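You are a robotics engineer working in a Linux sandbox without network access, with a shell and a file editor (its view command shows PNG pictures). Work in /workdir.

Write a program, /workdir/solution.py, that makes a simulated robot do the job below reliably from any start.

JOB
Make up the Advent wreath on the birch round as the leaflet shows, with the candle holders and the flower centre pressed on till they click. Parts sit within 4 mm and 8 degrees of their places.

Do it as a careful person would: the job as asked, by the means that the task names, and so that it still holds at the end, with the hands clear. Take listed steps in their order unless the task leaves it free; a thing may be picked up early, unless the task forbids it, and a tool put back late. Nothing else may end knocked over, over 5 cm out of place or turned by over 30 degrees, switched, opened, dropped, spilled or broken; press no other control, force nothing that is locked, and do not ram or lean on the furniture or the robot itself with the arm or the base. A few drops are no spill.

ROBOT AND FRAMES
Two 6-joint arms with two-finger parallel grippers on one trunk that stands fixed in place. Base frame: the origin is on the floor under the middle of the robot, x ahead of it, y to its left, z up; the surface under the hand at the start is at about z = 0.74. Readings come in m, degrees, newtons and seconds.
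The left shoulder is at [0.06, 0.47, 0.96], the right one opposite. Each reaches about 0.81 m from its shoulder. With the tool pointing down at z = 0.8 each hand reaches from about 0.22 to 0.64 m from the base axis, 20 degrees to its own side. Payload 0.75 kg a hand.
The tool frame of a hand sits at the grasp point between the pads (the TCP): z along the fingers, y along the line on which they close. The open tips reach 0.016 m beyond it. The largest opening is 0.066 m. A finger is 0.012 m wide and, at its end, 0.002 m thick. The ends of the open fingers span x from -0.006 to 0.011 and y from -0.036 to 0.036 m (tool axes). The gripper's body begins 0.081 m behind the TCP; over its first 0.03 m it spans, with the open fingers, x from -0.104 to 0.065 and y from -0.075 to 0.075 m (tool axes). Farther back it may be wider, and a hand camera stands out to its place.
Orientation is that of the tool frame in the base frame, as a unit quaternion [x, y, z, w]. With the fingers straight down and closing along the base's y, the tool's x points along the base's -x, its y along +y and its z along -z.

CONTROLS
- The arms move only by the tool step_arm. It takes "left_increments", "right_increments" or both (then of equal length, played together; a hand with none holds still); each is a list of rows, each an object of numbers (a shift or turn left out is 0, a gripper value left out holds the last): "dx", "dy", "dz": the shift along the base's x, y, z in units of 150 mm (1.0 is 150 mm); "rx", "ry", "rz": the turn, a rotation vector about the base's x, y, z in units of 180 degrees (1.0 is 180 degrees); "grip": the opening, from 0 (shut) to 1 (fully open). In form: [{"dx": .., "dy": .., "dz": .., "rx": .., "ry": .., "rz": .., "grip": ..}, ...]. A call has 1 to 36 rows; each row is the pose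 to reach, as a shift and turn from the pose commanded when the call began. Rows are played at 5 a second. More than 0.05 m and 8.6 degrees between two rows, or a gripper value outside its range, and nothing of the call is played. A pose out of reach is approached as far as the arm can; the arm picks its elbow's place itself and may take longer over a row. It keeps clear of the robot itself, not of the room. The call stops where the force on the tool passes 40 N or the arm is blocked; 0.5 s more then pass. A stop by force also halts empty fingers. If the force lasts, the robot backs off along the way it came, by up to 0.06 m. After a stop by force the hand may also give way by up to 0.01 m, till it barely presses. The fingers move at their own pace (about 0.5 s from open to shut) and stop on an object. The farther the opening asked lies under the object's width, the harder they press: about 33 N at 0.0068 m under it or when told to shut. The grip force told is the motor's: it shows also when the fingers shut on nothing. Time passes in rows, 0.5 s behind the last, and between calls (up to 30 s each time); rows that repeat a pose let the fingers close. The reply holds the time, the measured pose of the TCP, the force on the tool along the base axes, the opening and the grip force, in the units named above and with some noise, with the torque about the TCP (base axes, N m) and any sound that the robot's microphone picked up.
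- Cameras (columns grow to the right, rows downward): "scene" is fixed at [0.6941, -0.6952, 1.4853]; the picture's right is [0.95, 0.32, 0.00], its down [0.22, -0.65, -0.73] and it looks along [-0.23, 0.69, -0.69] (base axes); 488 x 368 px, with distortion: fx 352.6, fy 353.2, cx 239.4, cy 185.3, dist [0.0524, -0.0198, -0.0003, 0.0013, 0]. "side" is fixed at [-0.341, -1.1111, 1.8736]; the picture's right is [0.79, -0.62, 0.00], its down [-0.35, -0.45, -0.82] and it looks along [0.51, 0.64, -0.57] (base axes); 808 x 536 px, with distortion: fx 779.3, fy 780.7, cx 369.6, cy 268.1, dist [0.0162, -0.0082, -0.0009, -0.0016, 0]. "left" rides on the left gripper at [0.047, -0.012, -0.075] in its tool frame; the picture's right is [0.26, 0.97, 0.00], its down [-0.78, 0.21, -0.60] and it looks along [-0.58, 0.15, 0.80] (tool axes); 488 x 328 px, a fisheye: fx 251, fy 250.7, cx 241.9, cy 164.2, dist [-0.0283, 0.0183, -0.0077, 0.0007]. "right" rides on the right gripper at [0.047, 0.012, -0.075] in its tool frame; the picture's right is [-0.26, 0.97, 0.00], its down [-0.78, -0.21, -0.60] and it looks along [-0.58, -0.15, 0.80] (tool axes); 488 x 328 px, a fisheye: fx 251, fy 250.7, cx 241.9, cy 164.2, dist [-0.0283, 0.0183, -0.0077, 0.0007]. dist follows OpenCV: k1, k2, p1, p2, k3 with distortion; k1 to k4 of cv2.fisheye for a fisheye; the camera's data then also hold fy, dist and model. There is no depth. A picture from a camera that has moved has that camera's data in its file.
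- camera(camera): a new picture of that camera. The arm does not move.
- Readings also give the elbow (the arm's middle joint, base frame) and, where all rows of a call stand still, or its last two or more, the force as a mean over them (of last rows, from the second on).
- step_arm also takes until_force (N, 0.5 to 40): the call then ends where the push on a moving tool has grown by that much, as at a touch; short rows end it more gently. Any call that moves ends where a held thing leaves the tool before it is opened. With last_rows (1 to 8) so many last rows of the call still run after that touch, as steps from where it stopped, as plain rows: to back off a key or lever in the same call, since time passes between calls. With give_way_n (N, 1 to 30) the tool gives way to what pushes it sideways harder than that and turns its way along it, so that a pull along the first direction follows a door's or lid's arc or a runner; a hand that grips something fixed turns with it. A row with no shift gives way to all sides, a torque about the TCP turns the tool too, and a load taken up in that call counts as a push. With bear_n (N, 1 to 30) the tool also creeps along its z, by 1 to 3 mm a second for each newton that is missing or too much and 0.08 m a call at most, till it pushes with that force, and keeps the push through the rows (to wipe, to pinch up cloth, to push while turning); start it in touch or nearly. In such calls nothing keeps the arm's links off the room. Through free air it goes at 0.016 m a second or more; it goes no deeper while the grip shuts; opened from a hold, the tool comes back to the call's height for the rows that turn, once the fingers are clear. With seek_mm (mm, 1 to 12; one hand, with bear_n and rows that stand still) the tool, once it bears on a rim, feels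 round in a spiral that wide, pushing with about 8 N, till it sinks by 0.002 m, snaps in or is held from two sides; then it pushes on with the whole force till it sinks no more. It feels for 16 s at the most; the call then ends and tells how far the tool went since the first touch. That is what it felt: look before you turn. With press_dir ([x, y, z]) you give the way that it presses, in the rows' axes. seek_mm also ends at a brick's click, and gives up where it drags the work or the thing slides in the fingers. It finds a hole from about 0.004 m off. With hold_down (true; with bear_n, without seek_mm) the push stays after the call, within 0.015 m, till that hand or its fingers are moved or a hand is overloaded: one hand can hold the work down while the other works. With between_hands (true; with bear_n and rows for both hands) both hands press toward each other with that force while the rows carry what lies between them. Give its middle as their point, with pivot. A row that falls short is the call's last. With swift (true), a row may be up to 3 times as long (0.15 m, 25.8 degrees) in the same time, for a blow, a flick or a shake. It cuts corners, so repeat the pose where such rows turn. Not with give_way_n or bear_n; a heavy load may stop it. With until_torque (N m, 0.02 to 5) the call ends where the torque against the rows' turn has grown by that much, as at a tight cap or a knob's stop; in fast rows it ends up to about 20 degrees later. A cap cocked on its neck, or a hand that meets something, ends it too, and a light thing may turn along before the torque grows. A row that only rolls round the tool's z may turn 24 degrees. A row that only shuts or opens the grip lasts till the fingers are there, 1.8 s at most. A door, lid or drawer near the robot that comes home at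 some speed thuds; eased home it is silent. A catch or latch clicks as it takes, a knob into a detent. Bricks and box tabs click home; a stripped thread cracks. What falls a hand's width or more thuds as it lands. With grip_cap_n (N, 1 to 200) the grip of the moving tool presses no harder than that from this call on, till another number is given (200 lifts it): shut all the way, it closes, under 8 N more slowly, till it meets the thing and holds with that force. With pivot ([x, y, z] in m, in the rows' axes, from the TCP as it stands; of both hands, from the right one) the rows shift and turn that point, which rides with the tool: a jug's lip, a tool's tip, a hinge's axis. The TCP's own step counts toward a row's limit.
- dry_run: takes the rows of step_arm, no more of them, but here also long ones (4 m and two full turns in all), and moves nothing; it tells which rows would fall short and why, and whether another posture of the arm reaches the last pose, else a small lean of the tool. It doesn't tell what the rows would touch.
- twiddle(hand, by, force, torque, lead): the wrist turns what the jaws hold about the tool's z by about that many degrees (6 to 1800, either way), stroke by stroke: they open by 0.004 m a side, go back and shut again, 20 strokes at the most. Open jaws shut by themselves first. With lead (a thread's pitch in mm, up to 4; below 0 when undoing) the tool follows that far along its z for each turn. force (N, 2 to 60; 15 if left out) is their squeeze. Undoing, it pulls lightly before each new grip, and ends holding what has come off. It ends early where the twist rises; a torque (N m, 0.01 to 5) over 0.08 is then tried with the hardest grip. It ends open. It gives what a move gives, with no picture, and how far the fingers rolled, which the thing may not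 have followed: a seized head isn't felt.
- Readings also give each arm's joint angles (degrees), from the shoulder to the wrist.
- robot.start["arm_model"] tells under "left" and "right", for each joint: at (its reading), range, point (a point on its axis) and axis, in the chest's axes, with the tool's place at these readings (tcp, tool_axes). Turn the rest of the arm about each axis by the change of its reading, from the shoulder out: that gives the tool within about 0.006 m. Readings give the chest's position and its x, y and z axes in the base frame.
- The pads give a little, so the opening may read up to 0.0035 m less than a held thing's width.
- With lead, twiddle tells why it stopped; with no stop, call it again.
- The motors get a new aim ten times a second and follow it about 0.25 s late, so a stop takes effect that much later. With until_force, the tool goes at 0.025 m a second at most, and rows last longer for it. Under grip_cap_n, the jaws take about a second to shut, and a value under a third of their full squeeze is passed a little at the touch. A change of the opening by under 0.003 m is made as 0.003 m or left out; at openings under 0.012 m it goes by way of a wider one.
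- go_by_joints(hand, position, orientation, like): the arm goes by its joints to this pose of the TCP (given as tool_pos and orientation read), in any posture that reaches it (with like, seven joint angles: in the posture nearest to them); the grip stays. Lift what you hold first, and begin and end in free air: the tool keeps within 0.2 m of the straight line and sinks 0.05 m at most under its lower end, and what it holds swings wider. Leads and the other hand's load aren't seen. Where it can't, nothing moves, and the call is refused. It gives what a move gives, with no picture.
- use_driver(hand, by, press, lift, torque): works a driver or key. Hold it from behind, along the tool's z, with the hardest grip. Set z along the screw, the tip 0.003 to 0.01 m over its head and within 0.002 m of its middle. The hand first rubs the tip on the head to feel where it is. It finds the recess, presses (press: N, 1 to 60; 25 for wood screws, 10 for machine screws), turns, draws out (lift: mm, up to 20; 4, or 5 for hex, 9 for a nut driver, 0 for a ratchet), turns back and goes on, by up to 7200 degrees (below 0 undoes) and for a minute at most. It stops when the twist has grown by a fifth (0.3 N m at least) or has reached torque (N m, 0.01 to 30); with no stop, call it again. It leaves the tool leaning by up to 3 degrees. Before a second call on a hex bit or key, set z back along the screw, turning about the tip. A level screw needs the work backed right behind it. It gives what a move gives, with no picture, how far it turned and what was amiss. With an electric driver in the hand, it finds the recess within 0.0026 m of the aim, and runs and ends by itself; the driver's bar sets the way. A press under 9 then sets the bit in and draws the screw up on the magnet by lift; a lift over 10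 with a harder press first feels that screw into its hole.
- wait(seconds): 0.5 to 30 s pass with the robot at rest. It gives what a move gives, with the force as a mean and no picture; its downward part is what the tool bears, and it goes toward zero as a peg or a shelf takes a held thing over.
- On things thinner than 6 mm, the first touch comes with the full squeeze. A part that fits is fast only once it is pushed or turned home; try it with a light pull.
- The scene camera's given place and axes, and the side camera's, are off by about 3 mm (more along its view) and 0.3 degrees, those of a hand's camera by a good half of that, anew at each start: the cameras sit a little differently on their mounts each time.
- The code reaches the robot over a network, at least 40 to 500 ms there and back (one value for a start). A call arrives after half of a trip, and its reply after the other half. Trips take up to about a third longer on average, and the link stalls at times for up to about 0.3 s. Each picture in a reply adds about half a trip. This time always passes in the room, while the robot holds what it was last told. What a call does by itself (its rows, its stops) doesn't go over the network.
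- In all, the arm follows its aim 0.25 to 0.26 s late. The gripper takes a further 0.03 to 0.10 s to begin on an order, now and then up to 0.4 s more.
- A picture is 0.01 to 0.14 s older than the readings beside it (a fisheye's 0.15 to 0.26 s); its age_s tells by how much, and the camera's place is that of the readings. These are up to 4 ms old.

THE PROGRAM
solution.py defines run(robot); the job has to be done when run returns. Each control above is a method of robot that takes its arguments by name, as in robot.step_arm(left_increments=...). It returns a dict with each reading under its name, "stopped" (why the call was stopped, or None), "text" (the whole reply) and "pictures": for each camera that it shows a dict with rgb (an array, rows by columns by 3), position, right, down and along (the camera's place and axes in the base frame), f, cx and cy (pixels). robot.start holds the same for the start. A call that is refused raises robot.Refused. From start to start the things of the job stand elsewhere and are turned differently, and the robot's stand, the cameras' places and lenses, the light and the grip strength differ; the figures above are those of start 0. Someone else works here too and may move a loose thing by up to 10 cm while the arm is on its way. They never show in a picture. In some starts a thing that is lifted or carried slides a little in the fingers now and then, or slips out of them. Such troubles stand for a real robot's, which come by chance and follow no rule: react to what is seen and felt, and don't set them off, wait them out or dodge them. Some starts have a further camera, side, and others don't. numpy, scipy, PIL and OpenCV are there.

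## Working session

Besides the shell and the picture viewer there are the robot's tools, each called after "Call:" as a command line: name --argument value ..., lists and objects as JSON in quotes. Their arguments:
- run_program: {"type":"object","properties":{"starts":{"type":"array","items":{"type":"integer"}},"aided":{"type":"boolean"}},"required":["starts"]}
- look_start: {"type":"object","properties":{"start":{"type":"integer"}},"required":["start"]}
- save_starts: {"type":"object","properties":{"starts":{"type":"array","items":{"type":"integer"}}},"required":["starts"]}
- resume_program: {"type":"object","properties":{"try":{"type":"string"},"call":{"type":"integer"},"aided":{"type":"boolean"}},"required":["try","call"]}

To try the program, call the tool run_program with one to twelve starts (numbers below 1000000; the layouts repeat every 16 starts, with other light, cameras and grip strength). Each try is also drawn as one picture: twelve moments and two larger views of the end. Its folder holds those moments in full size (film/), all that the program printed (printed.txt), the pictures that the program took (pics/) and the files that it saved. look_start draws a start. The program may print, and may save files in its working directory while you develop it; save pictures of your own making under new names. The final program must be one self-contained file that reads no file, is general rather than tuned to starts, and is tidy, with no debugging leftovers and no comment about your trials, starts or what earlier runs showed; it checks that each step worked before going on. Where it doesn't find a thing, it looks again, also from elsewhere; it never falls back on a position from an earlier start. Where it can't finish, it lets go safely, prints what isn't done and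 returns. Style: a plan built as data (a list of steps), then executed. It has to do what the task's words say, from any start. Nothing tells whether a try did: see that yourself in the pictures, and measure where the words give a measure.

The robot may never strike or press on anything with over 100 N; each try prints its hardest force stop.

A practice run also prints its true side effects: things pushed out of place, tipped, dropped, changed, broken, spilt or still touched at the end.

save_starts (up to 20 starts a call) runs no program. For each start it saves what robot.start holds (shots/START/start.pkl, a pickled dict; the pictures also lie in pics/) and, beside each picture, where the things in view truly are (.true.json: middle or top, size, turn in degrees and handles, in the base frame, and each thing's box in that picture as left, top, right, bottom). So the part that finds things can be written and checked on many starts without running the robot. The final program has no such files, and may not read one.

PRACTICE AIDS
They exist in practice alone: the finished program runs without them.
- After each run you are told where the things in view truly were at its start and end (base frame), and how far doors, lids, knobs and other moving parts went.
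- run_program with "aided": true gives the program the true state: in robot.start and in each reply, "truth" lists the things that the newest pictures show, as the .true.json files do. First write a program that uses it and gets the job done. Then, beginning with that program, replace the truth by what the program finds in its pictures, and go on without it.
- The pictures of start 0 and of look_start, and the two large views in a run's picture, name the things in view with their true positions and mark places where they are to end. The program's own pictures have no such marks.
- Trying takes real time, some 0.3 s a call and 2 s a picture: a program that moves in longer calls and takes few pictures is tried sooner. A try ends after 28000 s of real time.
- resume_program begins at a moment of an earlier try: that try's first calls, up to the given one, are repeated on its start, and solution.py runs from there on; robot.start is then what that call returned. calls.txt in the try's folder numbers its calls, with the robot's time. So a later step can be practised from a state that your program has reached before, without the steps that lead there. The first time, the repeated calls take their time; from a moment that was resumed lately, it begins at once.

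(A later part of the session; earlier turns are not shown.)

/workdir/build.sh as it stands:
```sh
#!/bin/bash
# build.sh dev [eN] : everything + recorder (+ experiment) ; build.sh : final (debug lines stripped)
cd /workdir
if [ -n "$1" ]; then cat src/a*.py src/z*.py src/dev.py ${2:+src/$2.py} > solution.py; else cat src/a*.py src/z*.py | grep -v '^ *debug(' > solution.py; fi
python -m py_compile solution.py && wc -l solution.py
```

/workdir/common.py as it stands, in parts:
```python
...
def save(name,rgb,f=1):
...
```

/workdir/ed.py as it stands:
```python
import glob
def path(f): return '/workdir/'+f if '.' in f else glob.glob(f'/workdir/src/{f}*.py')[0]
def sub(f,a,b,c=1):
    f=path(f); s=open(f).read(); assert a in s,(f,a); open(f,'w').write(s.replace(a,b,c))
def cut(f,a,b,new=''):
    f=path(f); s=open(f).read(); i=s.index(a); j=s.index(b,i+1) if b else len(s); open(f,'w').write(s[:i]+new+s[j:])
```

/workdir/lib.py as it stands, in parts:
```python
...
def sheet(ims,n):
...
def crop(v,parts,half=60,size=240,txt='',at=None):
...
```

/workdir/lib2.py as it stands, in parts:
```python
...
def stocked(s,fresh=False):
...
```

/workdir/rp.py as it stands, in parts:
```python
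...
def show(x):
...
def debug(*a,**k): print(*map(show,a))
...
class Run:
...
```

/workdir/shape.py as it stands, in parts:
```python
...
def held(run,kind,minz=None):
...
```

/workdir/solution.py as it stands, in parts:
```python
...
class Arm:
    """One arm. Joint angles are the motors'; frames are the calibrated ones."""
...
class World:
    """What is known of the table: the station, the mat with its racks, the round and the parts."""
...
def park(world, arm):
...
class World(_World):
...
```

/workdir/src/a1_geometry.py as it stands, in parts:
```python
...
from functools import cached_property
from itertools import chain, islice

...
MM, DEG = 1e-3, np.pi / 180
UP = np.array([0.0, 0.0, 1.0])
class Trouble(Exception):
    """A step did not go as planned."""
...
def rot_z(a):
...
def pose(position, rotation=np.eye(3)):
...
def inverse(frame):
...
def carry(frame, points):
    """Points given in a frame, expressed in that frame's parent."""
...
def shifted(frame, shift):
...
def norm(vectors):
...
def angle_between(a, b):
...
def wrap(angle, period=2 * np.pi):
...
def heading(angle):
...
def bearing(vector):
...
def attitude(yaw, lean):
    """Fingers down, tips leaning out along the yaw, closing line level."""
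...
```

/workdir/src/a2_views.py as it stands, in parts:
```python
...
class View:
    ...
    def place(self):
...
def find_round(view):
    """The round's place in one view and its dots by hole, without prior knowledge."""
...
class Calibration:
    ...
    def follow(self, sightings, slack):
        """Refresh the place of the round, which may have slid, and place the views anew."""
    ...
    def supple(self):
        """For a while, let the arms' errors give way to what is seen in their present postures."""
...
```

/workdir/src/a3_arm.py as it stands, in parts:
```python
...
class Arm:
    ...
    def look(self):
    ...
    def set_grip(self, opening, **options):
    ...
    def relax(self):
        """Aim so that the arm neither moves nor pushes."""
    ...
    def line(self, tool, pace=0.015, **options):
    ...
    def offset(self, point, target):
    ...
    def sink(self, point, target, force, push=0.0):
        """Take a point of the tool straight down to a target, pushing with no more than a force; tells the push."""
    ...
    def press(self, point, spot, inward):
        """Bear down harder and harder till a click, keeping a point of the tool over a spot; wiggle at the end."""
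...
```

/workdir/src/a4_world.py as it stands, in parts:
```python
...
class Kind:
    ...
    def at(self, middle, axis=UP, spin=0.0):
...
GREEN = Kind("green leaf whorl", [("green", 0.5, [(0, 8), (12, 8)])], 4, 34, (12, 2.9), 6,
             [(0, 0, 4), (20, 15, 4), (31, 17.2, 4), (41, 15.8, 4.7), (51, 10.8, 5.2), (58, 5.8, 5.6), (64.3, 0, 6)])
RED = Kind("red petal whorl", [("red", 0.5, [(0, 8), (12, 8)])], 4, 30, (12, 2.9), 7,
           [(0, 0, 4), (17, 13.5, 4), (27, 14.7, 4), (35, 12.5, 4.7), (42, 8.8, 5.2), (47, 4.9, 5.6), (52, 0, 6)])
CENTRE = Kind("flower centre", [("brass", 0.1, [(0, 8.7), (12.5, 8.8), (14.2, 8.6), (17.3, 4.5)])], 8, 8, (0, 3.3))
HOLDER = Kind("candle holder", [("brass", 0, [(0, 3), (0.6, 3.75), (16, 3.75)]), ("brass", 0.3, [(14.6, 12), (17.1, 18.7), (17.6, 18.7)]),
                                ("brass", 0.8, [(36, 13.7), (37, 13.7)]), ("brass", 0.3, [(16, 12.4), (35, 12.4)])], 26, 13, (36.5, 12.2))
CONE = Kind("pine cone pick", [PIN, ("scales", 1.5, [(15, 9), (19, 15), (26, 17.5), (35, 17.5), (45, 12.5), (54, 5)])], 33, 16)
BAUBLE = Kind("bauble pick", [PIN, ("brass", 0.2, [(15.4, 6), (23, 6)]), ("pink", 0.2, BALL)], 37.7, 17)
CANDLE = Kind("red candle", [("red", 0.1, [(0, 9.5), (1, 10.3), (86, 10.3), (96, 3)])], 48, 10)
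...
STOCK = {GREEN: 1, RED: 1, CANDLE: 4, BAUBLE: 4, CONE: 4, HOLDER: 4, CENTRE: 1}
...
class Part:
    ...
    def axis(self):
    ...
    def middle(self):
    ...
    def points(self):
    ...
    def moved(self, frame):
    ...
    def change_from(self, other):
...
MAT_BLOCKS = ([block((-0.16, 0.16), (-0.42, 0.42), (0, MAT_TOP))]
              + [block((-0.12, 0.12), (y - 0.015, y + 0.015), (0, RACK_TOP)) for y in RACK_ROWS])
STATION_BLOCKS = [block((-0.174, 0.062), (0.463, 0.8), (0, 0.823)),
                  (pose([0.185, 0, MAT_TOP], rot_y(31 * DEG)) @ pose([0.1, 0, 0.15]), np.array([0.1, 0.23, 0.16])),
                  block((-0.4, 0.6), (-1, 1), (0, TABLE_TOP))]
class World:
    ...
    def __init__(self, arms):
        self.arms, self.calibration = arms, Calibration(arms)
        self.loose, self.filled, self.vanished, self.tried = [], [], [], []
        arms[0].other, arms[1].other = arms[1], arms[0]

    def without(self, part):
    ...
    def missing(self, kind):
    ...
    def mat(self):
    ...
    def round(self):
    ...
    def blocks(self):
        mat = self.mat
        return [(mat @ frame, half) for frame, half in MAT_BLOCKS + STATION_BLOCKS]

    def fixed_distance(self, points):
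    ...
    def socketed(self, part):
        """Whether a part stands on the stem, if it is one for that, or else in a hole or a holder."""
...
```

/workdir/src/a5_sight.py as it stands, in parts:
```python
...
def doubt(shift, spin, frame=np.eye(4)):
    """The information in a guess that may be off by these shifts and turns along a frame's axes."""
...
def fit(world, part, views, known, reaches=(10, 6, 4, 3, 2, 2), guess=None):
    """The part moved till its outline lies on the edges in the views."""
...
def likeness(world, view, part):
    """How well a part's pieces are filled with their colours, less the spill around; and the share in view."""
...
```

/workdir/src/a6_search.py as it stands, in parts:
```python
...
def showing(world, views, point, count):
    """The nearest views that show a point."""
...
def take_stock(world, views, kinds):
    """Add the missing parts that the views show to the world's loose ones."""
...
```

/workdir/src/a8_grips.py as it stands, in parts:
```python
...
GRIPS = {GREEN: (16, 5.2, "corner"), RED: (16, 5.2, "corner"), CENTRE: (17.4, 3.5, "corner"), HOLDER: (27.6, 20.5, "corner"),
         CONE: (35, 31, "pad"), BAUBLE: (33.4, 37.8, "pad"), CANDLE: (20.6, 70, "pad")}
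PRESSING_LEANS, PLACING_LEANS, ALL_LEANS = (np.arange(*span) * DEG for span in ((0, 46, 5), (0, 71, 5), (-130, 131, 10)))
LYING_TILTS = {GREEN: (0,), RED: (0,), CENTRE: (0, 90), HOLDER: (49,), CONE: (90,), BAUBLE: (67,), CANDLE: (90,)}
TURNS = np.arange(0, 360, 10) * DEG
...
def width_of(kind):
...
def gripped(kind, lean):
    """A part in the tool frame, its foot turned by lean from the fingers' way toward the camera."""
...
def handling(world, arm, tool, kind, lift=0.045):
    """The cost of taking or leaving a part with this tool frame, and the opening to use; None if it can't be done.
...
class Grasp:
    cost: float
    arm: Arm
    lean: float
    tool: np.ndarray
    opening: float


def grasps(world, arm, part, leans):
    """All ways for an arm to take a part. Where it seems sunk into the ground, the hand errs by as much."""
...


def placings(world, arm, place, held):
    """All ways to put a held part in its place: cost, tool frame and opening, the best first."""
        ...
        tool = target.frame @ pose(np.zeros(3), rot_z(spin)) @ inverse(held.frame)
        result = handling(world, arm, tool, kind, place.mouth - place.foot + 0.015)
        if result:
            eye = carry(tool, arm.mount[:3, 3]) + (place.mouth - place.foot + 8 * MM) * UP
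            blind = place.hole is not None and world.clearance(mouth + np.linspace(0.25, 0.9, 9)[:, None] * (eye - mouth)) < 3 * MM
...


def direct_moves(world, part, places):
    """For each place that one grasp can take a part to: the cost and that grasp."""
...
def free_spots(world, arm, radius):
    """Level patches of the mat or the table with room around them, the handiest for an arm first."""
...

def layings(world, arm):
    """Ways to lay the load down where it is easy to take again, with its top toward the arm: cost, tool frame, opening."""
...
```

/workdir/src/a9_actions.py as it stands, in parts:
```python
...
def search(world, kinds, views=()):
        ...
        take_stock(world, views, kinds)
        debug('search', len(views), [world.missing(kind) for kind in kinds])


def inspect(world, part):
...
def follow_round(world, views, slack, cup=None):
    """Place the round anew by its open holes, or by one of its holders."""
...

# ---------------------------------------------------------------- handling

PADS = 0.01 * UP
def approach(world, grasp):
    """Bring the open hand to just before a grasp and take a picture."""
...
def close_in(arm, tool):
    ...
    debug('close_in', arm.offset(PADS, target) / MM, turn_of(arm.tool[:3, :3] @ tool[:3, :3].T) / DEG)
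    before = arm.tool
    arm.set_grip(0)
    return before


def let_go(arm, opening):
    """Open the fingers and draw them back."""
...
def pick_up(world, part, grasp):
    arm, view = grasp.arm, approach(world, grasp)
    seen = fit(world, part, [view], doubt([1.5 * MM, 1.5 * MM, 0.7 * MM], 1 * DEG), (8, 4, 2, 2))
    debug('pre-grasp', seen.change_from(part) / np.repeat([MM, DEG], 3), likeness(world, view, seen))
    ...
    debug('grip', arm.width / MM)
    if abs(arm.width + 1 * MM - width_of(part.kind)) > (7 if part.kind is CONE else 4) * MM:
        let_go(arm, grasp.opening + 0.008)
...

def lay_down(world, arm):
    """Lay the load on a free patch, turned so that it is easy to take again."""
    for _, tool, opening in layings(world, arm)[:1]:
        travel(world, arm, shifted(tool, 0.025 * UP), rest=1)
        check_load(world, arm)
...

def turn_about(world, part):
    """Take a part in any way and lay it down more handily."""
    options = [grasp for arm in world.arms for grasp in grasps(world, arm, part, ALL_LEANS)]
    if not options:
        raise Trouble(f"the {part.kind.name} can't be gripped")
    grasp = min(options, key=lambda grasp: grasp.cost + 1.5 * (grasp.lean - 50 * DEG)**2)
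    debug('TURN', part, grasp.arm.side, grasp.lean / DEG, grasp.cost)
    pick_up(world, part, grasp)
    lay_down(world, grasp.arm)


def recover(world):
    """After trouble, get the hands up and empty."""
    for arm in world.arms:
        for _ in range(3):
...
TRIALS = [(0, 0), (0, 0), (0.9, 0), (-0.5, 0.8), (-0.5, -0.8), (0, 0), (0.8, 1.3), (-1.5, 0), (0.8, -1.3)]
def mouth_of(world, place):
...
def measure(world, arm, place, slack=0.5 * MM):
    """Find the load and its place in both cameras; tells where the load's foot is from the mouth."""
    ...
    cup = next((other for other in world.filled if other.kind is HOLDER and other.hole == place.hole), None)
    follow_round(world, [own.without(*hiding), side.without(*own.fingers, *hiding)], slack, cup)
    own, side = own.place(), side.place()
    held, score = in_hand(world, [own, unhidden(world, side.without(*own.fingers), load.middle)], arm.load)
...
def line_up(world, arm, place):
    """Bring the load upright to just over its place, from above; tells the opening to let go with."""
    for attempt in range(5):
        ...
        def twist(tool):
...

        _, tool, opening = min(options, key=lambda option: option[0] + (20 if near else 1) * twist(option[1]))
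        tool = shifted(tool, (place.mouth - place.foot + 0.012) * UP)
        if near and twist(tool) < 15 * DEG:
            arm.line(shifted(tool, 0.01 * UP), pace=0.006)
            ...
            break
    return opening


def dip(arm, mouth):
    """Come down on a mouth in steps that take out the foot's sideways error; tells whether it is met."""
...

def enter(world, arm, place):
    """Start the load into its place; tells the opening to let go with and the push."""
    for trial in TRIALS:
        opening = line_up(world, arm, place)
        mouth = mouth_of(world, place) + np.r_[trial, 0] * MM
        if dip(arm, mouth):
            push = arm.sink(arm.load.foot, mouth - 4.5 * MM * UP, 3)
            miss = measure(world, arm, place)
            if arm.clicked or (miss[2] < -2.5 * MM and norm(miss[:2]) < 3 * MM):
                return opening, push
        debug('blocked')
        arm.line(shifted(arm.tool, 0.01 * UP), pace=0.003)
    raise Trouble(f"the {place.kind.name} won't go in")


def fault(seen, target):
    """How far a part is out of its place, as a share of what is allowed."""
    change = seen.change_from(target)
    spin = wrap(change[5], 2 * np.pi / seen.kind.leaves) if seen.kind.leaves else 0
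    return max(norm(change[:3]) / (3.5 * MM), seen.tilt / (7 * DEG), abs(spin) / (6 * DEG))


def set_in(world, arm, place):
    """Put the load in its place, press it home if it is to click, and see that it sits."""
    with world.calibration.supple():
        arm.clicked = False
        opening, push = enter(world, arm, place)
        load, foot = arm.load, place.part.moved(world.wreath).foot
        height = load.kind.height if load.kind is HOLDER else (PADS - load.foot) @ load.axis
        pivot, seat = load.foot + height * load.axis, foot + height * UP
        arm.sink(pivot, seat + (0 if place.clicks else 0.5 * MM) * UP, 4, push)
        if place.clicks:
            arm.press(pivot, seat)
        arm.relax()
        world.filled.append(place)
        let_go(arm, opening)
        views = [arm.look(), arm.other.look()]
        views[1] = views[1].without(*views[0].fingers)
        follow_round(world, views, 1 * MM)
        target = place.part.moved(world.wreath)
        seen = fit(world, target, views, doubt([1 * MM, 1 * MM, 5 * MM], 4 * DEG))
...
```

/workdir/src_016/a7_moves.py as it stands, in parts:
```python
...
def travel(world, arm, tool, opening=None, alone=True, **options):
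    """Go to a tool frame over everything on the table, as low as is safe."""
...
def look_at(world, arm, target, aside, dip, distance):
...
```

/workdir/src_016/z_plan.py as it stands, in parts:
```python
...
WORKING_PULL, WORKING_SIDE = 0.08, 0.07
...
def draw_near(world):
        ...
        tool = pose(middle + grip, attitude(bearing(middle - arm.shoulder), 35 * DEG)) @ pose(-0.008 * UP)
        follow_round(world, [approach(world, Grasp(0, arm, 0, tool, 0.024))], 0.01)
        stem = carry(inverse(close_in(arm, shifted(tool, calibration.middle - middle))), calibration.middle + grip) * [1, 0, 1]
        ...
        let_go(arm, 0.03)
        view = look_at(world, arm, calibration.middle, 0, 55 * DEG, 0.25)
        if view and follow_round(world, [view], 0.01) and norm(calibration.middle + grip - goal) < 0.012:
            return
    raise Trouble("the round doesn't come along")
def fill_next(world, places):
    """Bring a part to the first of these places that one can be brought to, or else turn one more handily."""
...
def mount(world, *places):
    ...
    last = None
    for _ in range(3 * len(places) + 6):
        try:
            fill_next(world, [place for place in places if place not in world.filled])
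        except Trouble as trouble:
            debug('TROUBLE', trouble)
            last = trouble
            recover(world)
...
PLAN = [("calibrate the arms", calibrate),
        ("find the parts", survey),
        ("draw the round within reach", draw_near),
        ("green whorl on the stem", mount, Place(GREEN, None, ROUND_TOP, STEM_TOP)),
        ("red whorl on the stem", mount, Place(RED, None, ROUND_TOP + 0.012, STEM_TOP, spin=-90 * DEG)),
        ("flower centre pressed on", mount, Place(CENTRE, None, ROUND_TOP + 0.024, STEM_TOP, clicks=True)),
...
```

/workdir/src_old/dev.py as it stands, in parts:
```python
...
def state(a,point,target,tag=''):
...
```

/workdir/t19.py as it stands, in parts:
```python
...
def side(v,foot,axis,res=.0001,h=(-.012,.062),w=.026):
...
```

```bash
cd /workdir; cp -r src src_pre17; cat > /tmp/p1.py <<'EOF'
from ed import *
# ---- planning
sub('a8','''LYING_TILTS = {GREEN: (0,), RED: (0,), CENTRE: (0, 90), HOLDER: (49,), CONE: (90,), BAUBLE: (67,), CANDLE: (90,)}''',
'''# The tilts at which a part rests on level ground and can be taken again.
HANDY_TILTS = {GREEN: (0,), RED: (0,), CENTRE: (0, 90), HOLDER: (49, 104), CONE: (76,), BAUBLE: (67,), CANDLE: (90,)}''')
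sub('a8','''    cost: float
    arm: Arm
    lean: float
    tool: np.ndarray
    opening: float
''','''    cost: float
    opening: float
    arm: Arm
    tool: np.ndarray
    lean: float = 0.0
''')
cut('a8','def grasps(','def placings(','''def sunk(world, part):
    """How deep a loose part seems to lie in the ground; the hand errs by as much there."""
    return (0 if world.socketed(part) else np.clip(-world.fixed_distance(part.points).min(), 0, 5 * MM)) * UP


def grasps(world, arm, part, leans):
    """All ways for an arm to take a part with the closing line square to its axis."""
    found, error = [], sunk(world, part)
    for lean in (lean for lean in leans if GRIPS[part.kind][2] == "pad" or abs(lean) < 91 * DEG):
        from_part = inverse(gripped(part.kind, lean).frame)
        for roll in TURNS:
            tool = part.frame @ pose(np.zeros(3), rot_z(roll)) @ from_part
            if result := handling(world, arm, shifted(tool, error), part.kind):
                found.append(Grasp(*result, arm, tool, lean))
    return found


def rough_grasps(world, arm, part):
    """Ways to take a part near its middle with the closing line level, whichever way it points."""
    found, error = [], sunk(world, part)
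    for yaw, lean in product(TURNS, np.arange(-50, 51, 10) * DEG):
        for aside, depth in ((0, 6), (0, 10), (0, 14), (-7, 8), (7, 8), (0, 18), (-11, 8), (11, 8)):
            tool = pose(part.middle, attitude(yaw, lean)) @ pose(np.array([aside - 1.5, 0, -depth]) * MM)
            if result := handling(world, arm, shifted(tool, error), part.kind):
                awkward = 6 * abs(tool[:3, 1] @ part.axis) + 0.3 * (depth + abs(aside))
                found.append(Grasp(result[0] + awkward, result[1], arm, tool, angle_between(tool[:3, 2], -part.axis)))
                break
    return found


''')
cut('a8','def layings(',None,'''def layings(world, arm, held):
    """Ways to lay a held part down so that it is easy to take again: cost, tool frame and opening, the best first."""
    kind, found, attitudes = held.kind, [], []
    for lean in np.arange(-55, 56, 5) * DEG:
        tilt = held.moved(pose(np.zeros(3), attitude(0, lean))).tilt
        attitudes.append(min((3 * rest + abs(tilt - rest) / (6 * DEG), lean, rest) for rest in np.array(HANDY_TILTS[kind]) * DEG))
    spots = free_spots(world, arm, max(kind.radius, kind.height / 2) + 0.008)[:60:5]
    for unhandy, lean, rest in sorted(attitudes):
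        for (rank, spot), yaw in product(enumerate(spots), TURNS[::3]):
            if found and unhandy + 0.2 * rank + 2 > found[0][0]:
                break
            part = held.moved(pose(np.zeros(3), attitude(yaw, lean)))
            tool = pose(spot - np.r_[part.middle[:2], part.points[:, 2].min() - 1.5 * MM], attitude(yaw, lean))
            if result := handling(world, arm, tool, kind):
                lying = kind.at(spot, np.sin(rest) * heading(bearing(part.axis)) + np.cos(rest) * UP)
                lying = lying.moved(pose((spot[2] - lying.points[:, 2].min()) * UP))
                again = min([grasp.cost for grasp in grasps(world, arm, lying, [0.42 * rest or 35 * DEG])] + [12])
                found = sorted(found + [(unhandy + 0.2 * rank + result[0] + again, tool, result[1])], key=lambda option: option[0])
    return found
''')
sub('a1','from itertools import chain, islice','from itertools import chain, islice, product')
sub('a8','''        result = handling(world, arm, tool, kind, place.mouth - place.foot + 0.015)
        if result:
''','''        if result := handling(world, arm, tool, kind, place.mouth - place.foot + 0.015):
''')
# ---- actions
sub('a9','''        debug('search', len(views), [world.missing(kind) for kind in kinds])
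''','''        debug('search', len(views), [world.missing(kind) for kind in kinds])
    world.vanished = [part for part in world.vanished if not (part.kind in kinds and world.missing(part.kind))]
''')
sub('a9','''# ---------------------------------------------------------------- handling
''','''def locate_round(world):
    """Look at the round and place it anew, however far it has slid."""
    calibration = world.calibration
    for aside in (0, 40, -40):
        view = look_at(world, world.arms[0], calibration.middle, aside * DEG, 58 * DEG, 0.28)
        if view and (found := find_round(view)):
            spot, pixels, holes = found
            if calibration.follow([(view, pixels, (holes + round((spot[2] - calibration.spot[2]) / (30 * DEG))) % 12)], 0.03):
                return True
    return bool(view) and follow_round(world, [view], 5 * MM)


# ---------------------------------------------------------------- handling
''')
sub('a9','''    before = arm.tool
    arm.set_grip(0)
''','''    if norm(arm.offset(PADS, target)) > 5 * MM:
        raise Trouble("something is in the fingers' way")
    before = arm.tool
    arm.set_grip(0)
''')
sub('a9','''    arm, view = grasp.arm, approach(world, grasp)
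    seen =''','''    world.tried.append(grasp.tool)
    arm, view = grasp.arm, approach(world, grasp)
    seen =''')
sub('a9','''    if abs(arm.width + 1 * MM - width_of(part.kind)) > (7 if part.kind is CONE else 4) * MM:''',
'''    if abs(arm.width + 1 * MM - width_of(part.kind)) > ((7 if part.kind is CONE else 4) + 15 * abs(held.axis[1])) * MM:''')
sub('a9','''    for _, tool, opening in layings(world, arm)[:1]:
        travel(''','''    for _, tool, opening in layings(world, arm, arm.load)[:1]:
        world.tried.append(tool)
        travel(''')
cut('a9','def turn_about(','def recover(','''def turn_about(world, part):
    """Take a part in any way and lay it down more handily."""
    options = ([grasp for arm in world.arms for grasp in grasps(world, arm, part, ALL_LEANS) if grasp.cost < 9]
               or [grasp for arm in world.arms for grasp in rough_grasps(world, arm, part)])
    if not options:
        raise Trouble(f"the {part.kind.name} can't be gripped")
    handy = min(HANDY_TILTS[part.kind]) * DEG
    grasp = min(options, key=lambda grasp: grasp.cost + max(abs(grasp.lean) - handy - (42 if grasp.lean > 0 else 32) * DEG, 0) / (5 * DEG))
    debug('TURN', part, grasp.arm.side, grasp.lean / DEG, grasp.cost)
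    pick_up(world, part, grasp)
    lay_down(world, grasp.arm)


''')
sub('a9','''    follow_round(world, [own.without(*hiding), side.without(*own.fingers, *hiding)], slack, cup)
''','''    if not follow_round(world, [own.without(*hiding), side.without(*own.fingers, *hiding)], slack, cup) and slack > 1 * MM:
        raise Trouble("the round is not where it was")
''')
sub('a9','''from above; tells the opening to let go with."""''','''from above; tells the tool frame at the end of the way in, and the opening."""''')
sub('a9','''        _, tool, opening = min(options, key=lambda option: option[0] + (20 if near else 1) * twist(option[1]))
        tool = shifted(tool, (place.mouth - place.foot + 0.012) * UP)
''','''        _, seated, opening = min(options, key=lambda option: option[0] + (20 if near else 1) * twist(option[1]))
        tool = shifted(seated, (place.mouth - place.foot + 0.012) * UP)
''')
sub('a9','''            break
    return opening

''','''            break
    return seated, opening

''')
cut('a9','def enter(',None,'''def enter(world, arm, place):
    """Start the load into its place; tells the opening to let go with and the push."""
    for trial in TRIALS:
        seated, opening = line_up(world, arm, place)
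        push, aside = 0.0, np.r_[trial, 0] * MM
        for force in (3, 6) if dip(arm, mouth_of(world, place) + aside) else ():
            push = arm.sink(arm.load.foot, mouth_of(world, place) + aside - 4.5 * MM * UP, force, push)
            miss = measure(world, arm, place)
            if arm.clicked or (miss[2] < -2.5 * MM and norm(miss[:2]) < 3 * MM):
                return opening, push
            if miss[2] > -1 * MM or norm(miss[:2]) > 1.2 * MM:
                break
        debug('blocked')
        world.tried.append(seated)
        arm.line(shifted(arm.tool, 0.01 * UP), pace=0.003)
    raise Trouble(f"the {place.kind.name} won't go in")


def bring_home(world, arm, place, push):
    """Take a load that has started in down to its seat. If it is to click, press it, gripping anew as needed."""
    load, foot = arm.load, place.part.moved(world.wreath).foot
    height = load.kind.height if load.kind is HOLDER else (PADS - load.foot) @ load.axis
    pivot, seat = load.foot + height * load.axis, foot + height * UP
    arm.sink(pivot, seat + (2.5 if load.kind.leaves else 0.5) * MM * UP, 4, push)
    for inward in (0.7, 0.2, 1.2) if place.clicks else ():
        arm.press(pivot, seat, inward)
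        if arm.clicked:
            break
        arm.relax()
        arm.set_grip(arm.width + 6 * MM)
        arm.set_grip(0)
    arm.relax()


def fault(seen, target, patience):
    """How far a part is out of its place, as a share of what is allowed."""
    change = seen.change_from(target)
    spin = wrap(change[5], 2 * np.pi / seen.kind.leaves) if seen.kind.leaves else 0
    return max(norm(change[:3]) / (3.5 * MM), seen.tilt / (7 * DEG), abs(spin) / (6 * DEG)) / (1 + 0.25 * patience)


def set_in(world, arm, place):
    """Put the load in its place, press it home if it is to click, and see that it sits."""
    with world.calibration.supple():
        arm.clicked = False
        opening, push = enter(world, arm, place)
        bring_home(world, arm, place, push)
        world.filled.append(place)
        let_go(arm, opening)
        views = [arm.look(), arm.other.look()]
        views[1] = views[1].without(*views[0].fingers)
        follow_round(world, views, 1 * MM)
        target = place.part.moved(world.wreath)
        seen = fit(world, target, views, doubt([1 * MM, 1 * MM, 5 * MM], 4 * DEG))
        there = max(likeness(world, view, seen)[0] for view in views) > 0.2
        debug('placed', seen.change_from(target) / np.repeat([MM, DEG], 3), [round(float(likeness(world, view, seen)[0]), 2) for view in views], arm.clicked, seen)
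    if not (arm.clicked if place.clicks else there and fault(seen, target, world.redone.count(place)) < 1):
        world.filled.remove(place)
        world.redone.append(place)
        world.loose.append(seen)
        raise Trouble(f"the {place.kind.name} doesn't sit")
''')
sub('a4','self.loose, self.filled, self.vanished, self.tried = [], [], [], []','self.loose, self.filled, self.vanished, self.tried, self.redone = [], [], [], [], []')
# ---- plan
sub('z','Grasp(0, arm, 0, tool, 0.024)','Grasp(0, 0.024, arm, tool)')
sub('z','''        view = look_at(world, arm, calibration.middle, 0, 55 * DEG, 0.25)
        if view and follow_round(world, [view], 0.01) and norm(calibration.middle + grip - goal) < 0.012:
''','''        if locate_round(world) and norm(calibration.middle + grip - goal) < 0.012:
''')
sub('z','''    for _ in range(3 * len(places) + 6):
        try:
            fill_next(''','''    for _ in range(3 * len(places) + 6):
        try:
            if last and not locate_round(world):
                debug('TROUBLE', 'round not located')
            last = None
            fill_next(''')
EOF
PYTHONPATH=. python /tmp/p1.py && ./build.sh dev; cat rp.py t58.py; ls runs | tail -5
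```

```text
2016 solution.py
"""replay of dev runs"""
import glob,pickle,sys
for f in sorted(glob.glob('/workdir/src/a*.py'))+['/workdir/src/z_plan.py']: exec(open(f).read())
from common import save
np.set_printoptions(precision=1,suppress=True,linewidth=220)
def show(x):
    if isinstance(x,Part): return '<%s foot %s tilt %.0f az %.0f>'%(x.kind.name,x.foot/MM,x.tilt/DEG,bearing(x.axis)/DEG)
    return '%.2f'%x if isinstance(x,(float,np.floating)) else str(x)
def debug(*a,**k): print(*map(show,a))
KINDS={k.name:k for k in (GREEN,RED,HOLDER,CONE,BAUBLE,CANDLE,CENTRE)}
P=lambda x: x and Part(KINDS[x[0]],x[1])
class FA(Arm):
    def __init__(s,side): s.side=side; s.shoulder=np.array([.06,.47 if side=='left' else -.47,.96]); s.home=pose([0.36,0.5*np.sign(s.shoulder[1]),1.0],attitude(0,10*DEG))
class FP:
    def __init__(s,p): s.part=p; s.kind=p.kind; s.hole=None if norm(p.foot[:2])<.01 else int(round((bearing(p.foot)/DEG-45)/30))%12
class Run:
    def __init__(s,d):
        s.d=glob.glob(f'/workdir/runs/*{d}')[-1] if '_' in d else d; s.L=pickle.load(open(s.d+'/log.pkl','rb'))
        s.cams={e['n']:(k,e) for n,k,e in s.L if n=='camera' and k['camera']!='scene'}; s.calls={e['n']:(n,k,e) for n,k,e in s.L if n!='mark'}
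        s.marks=[(k,e['n'],[P(x) for x in e['parts']]) for n,k,e in s.L if n=='mark']
        s.last=list(s.cams.values())[-1][1]['world']
    def view(s,n,nxt=False):
        k,e=s.cams[n]; w=e['world']; W=World([FA('left'),FA('right')]); W.calibration.state[:]=w['state']
        if nxt: W.calibration.state[:]=s.cams[min(m for m in s.cams if m>n)][1]['world']['state']
        for a in W.arms: mb,a.white,a.width,l=w['arms'][a.side]; a.mount=mb; a.q=e['q'][a.side] if 'q' in e else backward(a.shoulder,camera_frame(e['pictures'][k['camera']])@inverse(mb)); a.load=P(l); a.white=s.last['arms'][a.side][1]
        W.loose=[P(x) for x in w['loose']]; W.filled=[FP(P(x)) for x in w['filled']]
        a=W.arms[k['camera']=='right']; p=dict(e['pictures'][a.side]); p['rgb']=cv2.imdecode(p['rgb'],1); v=View(p,a); a.q=v.q; v.W=W; v.n=n; v.truth=e.get('truth'); v.parts=[q for t,m,ps in s.marks if m==n for q in ps]
        return v
    def views(s,a,b): return [s.view(n) for n in s.cams if a<=n<=b]
def sheet(ims,n):
    ims=list(ims)
    while len(ims)%n: ims.append(np.zeros_like(ims[0]))
    return np.vstack([np.hstack(ims[i:i+n]) for i in range(0,len(ims),n)])
def crop(v,parts,half=80,size=320,txt='',at=None,dots=(),gain=True):
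    c=v.project(parts[0].middle if at is None else at); f=size/(2*half)
    im=cv2.warpAffine(v.rgb,np.array([[-f,0,size/2+f*c[0]],[0,-f,size/2+f*c[1]]]),(size,size),flags=cv2.INTER_CUBIC)
    if gain: im=(255*(im/255)**.7).astype(np.uint8)
    for p,col in zip(parts,((0,255,0),(0,255,255),(255,255,255))):
        for _,_,Q,_ in outline(v,p,3):
            for u in (c-v.project(Q))*f+size/2: cv2.circle(im,tuple(np.round(u*8).astype(int).tolist()),5,col,-1,cv2.LINE_AA,3)
    for d in dots:
        u=(c-v.project(d))*f+size/2; cv2.drawMarker(im,tuple(np.round(u).astype(int).tolist()),(0,80,255),cv2.MARKER_CROSS,9,1)
    cv2.putText(im,txt or str(v.n),(2,14),0,.5,(255,255,0),1); return im
def strip(run,ns,half=80,size=320,cols=5,name='strip'):
    R=Run(run); ims=[]
    for n in (ns if isinstance(ns,list) else [n for n in R.cams if ns[0]<=n<=ns[1]]):
        v=R.view(n); ps=v.parts or ([v.arm.load.moved(v.tool)] if v.arm.load else []); W=R.view(n,n<max(R.cams)).W
        ims.append(crop(v,ps,half,size,at=None if ps else carry(v.tool,[0,0,.04]),dots=list(W.calibration.holes()[:12])+[np.r_[W.calibration.spot[:2],STEM_TOP]]))
    save(name,sheet(ims,cols))
if __name__=='__main__':
    a=sys.argv; ns=tuple(map(int,a[2].split('-'))) if '-' in a[2] else list(map(int,a[2].split(',')))
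    strip(a[1],ns,*map(int,a[3:]))
from rp import *
for run in ('013_start13','013_start14'):
    R=Run(run); n=[m for k,m,p in R.marks if k=='stock'][0]; n0=[m for k,m,p in R.marks if k=='calibrated'][0]
    V=R.views(n0+1,n); W=R.view(min(m for m in R.cams if m>n)).W; W.loose=[]
    for v in V: v.arm.errors=W.calibration.state[W.calibration.slots[v.arm.side]]; v.place()
    import time; t=time.process_time(); take_stock(W,V,STOCK); print(time.process_time()-t)
    for p in W.loose: print(show(p))
014_start30
016_start0
016_start13
016_start14
017_start0
```

```bash
cd /workdir; cat > t74.py <<'EOF'
"""turn about offline: grasp, laying, next move"""
from lib2 import *
import time
def cases():
    for s,k,xy in ((0,CONE,(754,346)),(1,CONE,(308,390)),(5,CONE,(574,480)),(5,BAUBLE,(704,564)),(6,CENTRE,(651,-398)),(7,CENTRE,(568,-356)),(7,HOLDER,(733,277)),(10,CONE,(380,310)),(10,CONE,(651,595)),(10,CENTRE,(718,-169)),(12,CENTRE,(572,-402)),(13,GREEN,(693,-279)),(15,HOLDER,(706,291)),(11,CONE,(300,345))): yield s,k,xy
for i,(s,k,xy) in enumerate(cases()):
    if str(i%2) not in sys.argv[1] if len(sys.argv)<3 else str(i) not in sys.argv[2].split(','): continue
    W,V=stocked(s); C=W.calibration; C.spot[:2]=carry(W.mat,[-WORKING_PULL,np.clip(WORKING_SIDE-C.mat[1],-.028,.028),0])[:2]; t0=time.process_time()
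    p=min([q for q in W.loose if q.kind is k],key=lambda q:norm(q.middle[:2]/MM-xy))
    for name,act,*places in PLAN:
        if act is not mount: continue
        if places[0].kind is k: break
        W.filled+=places; W.loose=[q for q in W.loose if q.kind is not places[0].kind]
    W.loose=[q for q in W.loose if q.kind is not k or q is p]; W.filled+=places[:-1]; places=places[-1:]; out=[]
    for it in range(4):
        m=direct_moves(W,p,places)
        if m: c,g=m[places[0]]; out.append('MOVE %s%.0f:%.0f'%(g.arm.side[0],g.lean/DEG,c)); break
        opt=[g for a in W.arms for g in grasps(W,a,p,ALL_LEANS) if g.cost<9]; r=not opt
        opt=opt or [g for a in W.arms for g in rough_grasps(W,a,p)]
        if not opt: out.append('NOGRIP'); break
        handy=min(HANDY_TILTS[k])*DEG
        g=min(opt,key=lambda g:g.cost+max(abs(g.lean)-handy-(42 if g.lean>0 else 32)*DEG,0)/(5*DEG)); held=p.moved(inverse(g.tool)); W.loose.remove(p)
        L=layings(W,g.arm,held); out.append('%s %s%.0f:%.0f skew%.0f'%('ROUGH' if r else 'TURN',g.arm.side[0],g.lean/DEG,g.cost,np.arcsin(held.axis[1])/DEG))
        if not L: out.append('NOLAY'); break
        q=held.moved(L[0][1]); rest=min(HANDY_TILTS[k]+((99,120) if k is CONE else ()),key=lambda t:abs(t-q.tilt/DEG))*DEG
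        out.append('lay %s t%.0f:%.0f'%((q.middle/MM).round(),q.tilt/DEG,L[0][0]))
        p=k.at(q.middle,np.sin(rest)*heading(bearing(q.axis))+np.cos(rest)*UP); p=p.moved(pose(-W.fixed_distance(p.points).min()*UP)); W.loose.append(p)
    print(i,s,k.name,xy,*out,'t%.0f'%(time.process_time()-t0),sep=' | ',flush=True)
EOF
(python t74.py 0 > /tmp/o1 2>&1 & python t74.py 1 > /tmp/o2 2>&1; wait); cat /tmp/o1 /tmp/o2
```

```text
0 | 0 | pine cone pick | (754, 346) | ROUGH l132:11 skew-32 | lay [344. 222. 759.] t92:10 | MOVE l55:5 | t3
2 | 5 | pine cone pick | (574, 480) | TURN l110:1 skew-0 | lay [311. 225. 760.] t75:7 | MOVE l35:3 | t2
4 | 6 | flower centre | (651, -398) | ROUGH r40:6 skew-0 | lay [299. -89. 750.] t0:2 | MOVE l15:1 | t8
6 | 7 | candle holder | (733, 277) | ROUGH l130:5 skew0 | lay [300. 138. 762.] t75:9 | MOVE l10:2 | t8
8 | 10 | pine cone pick | (651, 595) | NOGRIP | t5
10 | 12 | flower centre | (572, -402) | TURN r90:3 skew0 | lay [ 499. -345.  761.] t35:9 | MOVE r35:4 | t13
12 | 15 | candle holder | (706, 291) | TURN l80:1 skew-0 | lay [308. 126. 762.] t50:4 | MOVE l15:2 | t2
1 | 1 | pine cone pick | (308, 390) | TURN l110:1 skew0 | lay [301. 140. 760.] t75:6 | MOVE l35:3 | t2
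3 | 5 | bauble pick | (704, 564) | ROUGH l48:7 skew20 | lay [296. 145. 759.] t66:5 | MOVE l30:2 | t4
5 | 7 | flower centre | (568, -356) | TURN r90:2 skew-0 | lay [ 462. -263.  761.] t35:9 | MOVE r35:4 | t13
7 | 10 | pine cone pick | (380, 310) | TURN l100:2 skew-0 | lay [302. 141. 760.] t75:6 | MOVE l35:3 | t2
9 | 10 | flower centre | (718, -169) | TURN r50:4 skew0 | lay [315. -99. 750.] t0:3 | MOVE l20:2 | t5
11 | 13 | green leaf whorl | (693, -279) | MOVE r35:2 | t1
13 | 11 | pine cone pick | (300, 345) | MOVE l60:6 | t0
```

```bash
cd /workdir; cat > t75.py <<'EOF'
from lib2 import *
W,V=stocked(10); p=min([q for q in W.loose if q.kind is CONE],key=lambda q:norm(q.middle[:2]/MM-(651,595)))
S=showing(W,V,p.middle,4); fr,h=W.blocks[5]
E=np.array([[x,y,z] for x in (-1,1) for y in np.linspace(-1,1,30) for z in (1,(0.74-fr[2,3])/h[2])])*h
save('a',sheet([crop(v,[p],130,450,dots=carry(fr,E)) for v in S],2)); print(carry(fr,h),carry(fr,-h),[ (v.eye/MM).round() for v in S])
EOF
python t75.py
```

```text
Traceback (most recent call last):
  File "/workdir/t75.py", line 5, in <module>
    save('a',sheet([crop(v,[p],130,450,dots=carry(fr,E)) for v in S],2)); print(carry(fr,h),carry(fr,-h),[ (v.eye/MM).round() for v in S])
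                    ~~~~^^^^^^^^^^^^^^^^^^^^^^^^^^^^^^^^
  File "/workdir/rp.py", line 43, in crop
    cv2.putText(im,txt or str(v.n),(2,14),0,.5,(255,255,0),1); return im
                              ^^^
AttributeError: 'View' object has no attribute 'n'
```

```bash
cd /workdir; sed -i "s/crop(v,\[p\],130,450,/crop(v,[p],130,450,'x',/" t75.py; python t75.py
```

```text
[0.6 0.9 0.8] [0.4 0.5 0. ] [array([ 558.,  336., 1011.]), array([ 500., -173.,  963.]), array([ 499., -177.,  954.]), array([ 439., -223.,  916.])]
```

View /workdir/v/a.png

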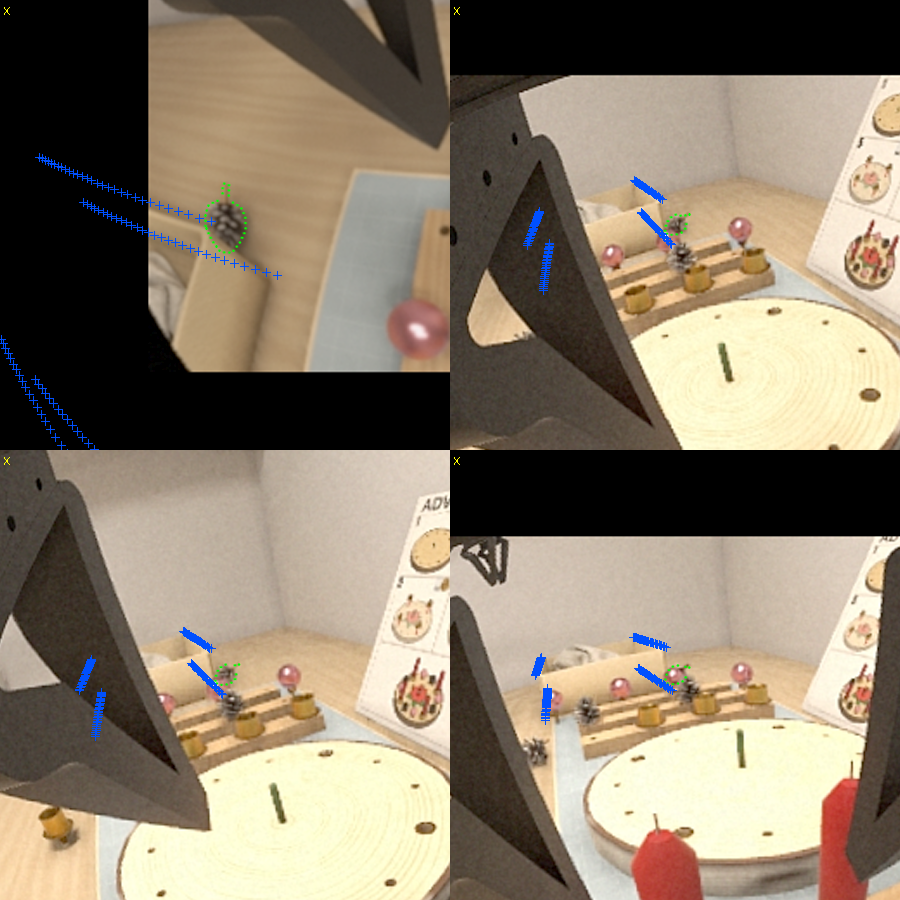

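Call:
look_start --start 10

```text
time: 0.0
left_tool_pos: [0.3061, 0.1787, 1.0861]
left_orientation: [0.0, 1.0, 0.005, -0.004]
left_contact_force: [0.1, -0.1, -0.3]
left_wrist_torque: [0.04, -0.01, -0.02]
left_width: 0.066
left_grasp_force: 0.1
left_joint angles: [49.8, 5.1, 0.0, 78.8, 0.0, 96.9, 49.8]
left_elbow: [0.1149, 0.4041, 1.2541]
right_tool_pos: [0.2767, -0.0863, 1.0656]
right_orientation: [-0.001, 1.0, -0.005, -0.004]
right_contact_force: [-0.4, -1.2, 0.2]
right_wrist_torque: [0.03, 0.01, 0.01]
right_width: 0.066
right_grasp_force: 0.0
right_joint angles: [60.5, 17.1, 0.0, 66.0, 0.1, 97.6, 60.4]
right_elbow: [0.1318, -0.3441, 1.229]
chest position: [-0.0001, 0.0, 0.9599]
chest axes: [[1.0, 0.0004, 0.0], [-0.0004, 1.0, 0.0], [0.0, 0.0, 1.0]]
pictures: runs/018_start10/pics/000_scene.png, runs/018_start10/pics/000_right.png, runs/018_start10/pics/000_left.png, runs/018_start10/pics/000_side.png
```

```bash
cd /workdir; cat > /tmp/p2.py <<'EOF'
from ed import *
sub('a4','''        arms[0].other, arms[1].other = arms[1], arms[0]
''','''        self.station = STATION_BLOCKS
        arms[0].other, arms[1].other = arms[1], arms[0]

    def narrowed(self):
        """This world without the margin that allows for the box and the leaflet standing a little elsewhere."""
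        other = copy(self)
        other.station = [(frame, half - [9 * MM, 9 * MM, 0]) for frame, half in STATION_BLOCKS]
        return other
''')
sub('a4','for frame, half in MAT_BLOCKS + STATION_BLOCKS]','for frame, half in MAT_BLOCKS + self.station]')
sub('a9','''               or [grasp for arm in world.arms for grasp in rough_grasps(world, arm, part)])''',
'''               or [grasp for arm in world.arms for grasp in rough_grasps(world, arm, part)]
               or [grasp for arm in world.arms for grasp in rough_grasps(world.narrowed(), arm, part)])''')
sub('t74.py','opt=opt or [g for a in W.arms for g in rough_grasps(W,a,p)]','opt=opt or [g for a in W.arms for g in rough_grasps(W,a,p)] or [g for a in W.arms for g in rough_grasps(W.narrowed(),a,p)]')
EOF
PYTHONPATH=. python /tmp/p2.py; python t74.py 0 8
cat > t76.py <<'EOF'
"""replay the stock taking of a run: RUN [upto]"""
from rp import *
R=Run(sys.argv[1]); n=int(sys.argv[2]) if len(sys.argv)>2 else [m for k,m,p in R.marks if k=='stock'][0]; n0=[m for k,m,p in R.marks if k=='calibrated'][0]
V=R.views(n0+1,n); W=R.view(min(m for m in R.cams if m>n)).W; W.loose=[]
for v in V: v.arm.errors=W.calibration.state[W.calibration.slots[v.arm.side]]; v.place()
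import time; t=time.process_time(); take_stock(W,V,STOCK); print(len(V),time.process_time()-t,[W.missing(k) for k in STOCK])
for p in W.loose:
    if not W.socketed(p): print(show(p))
EOF
python t76.py 016_start0
```

```text
8 | 10 | pine cone pick | (651, 595) | ROUGH l103:12 skew18 | lay [302. 141. 760.] t79:7 | MOVE l35:3 | t12
18 21.974921855999998 [0, 0, 0, 0, 0, 0, 0]
<green leaf whorl foot [ 729.8 -257.2  746.2] tilt 10 az 8>
<red petal whorl foot [ 481.8 -301.5  748.2] tilt 0 az 61>
<bauble pick foot [594.2 396.1 747.8] tilt 39 az -91>
<bauble pick foot [400.9 465.1 747.4] tilt 5 az -14>
<bauble pick foot [696.  423.7 747.1] tilt 1 az 157>
<pine cone pick foot [576.1 502.2 745.9] tilt 7 az -105>
<pine cone pick foot [445.3 320.  786.2] tilt 122 az 67>
<pine cone pick foot [730.2 355.1 769.3] tilt 126 az -14>
<candle holder foot [373.  319.2 738.6] tilt 3 az -111>
<candle holder foot [368.3 230.1 737.9] tilt 2 az -89>
<flower centre foot [ 599.7 -241.9  745.6] tilt 1 az -178>
```

```bash
cd /workdir; cat > src/e12.py <<'EOF'
def overview(world):
    debug('review')
    for arm in world.arms:
        for aside in (-45,0,45): look_at(world,arm,world.calibration.middle+.02*UP,aside*DEG,48*DEG,.27)
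def main(robot):
    world = World([Arm(robot, "left"), Arm(robot, "right")])
    for done, (name, action, *details) in enumerate(PLAN[:-1]+[('review',overview)]+PLAN[-1:]+[('review',overview)]):
        try:
            action(world, *details)
        except Trouble as trouble:
            debug('TROUBLE','STEP FAILED',name,trouble)
            recover(world)
            if done<3: break
        except Exception:
            debug('TROUBLE',traceback.format_exc()[-600:]); recover(world)
    for arm in world.arms:
        with suppress(Trouble):
            park(world, arm)
EOF
./build.sh dev e12; python -m pyflakes solution.py 2>/dev/null | head
```

```text
2042 solution.py
```

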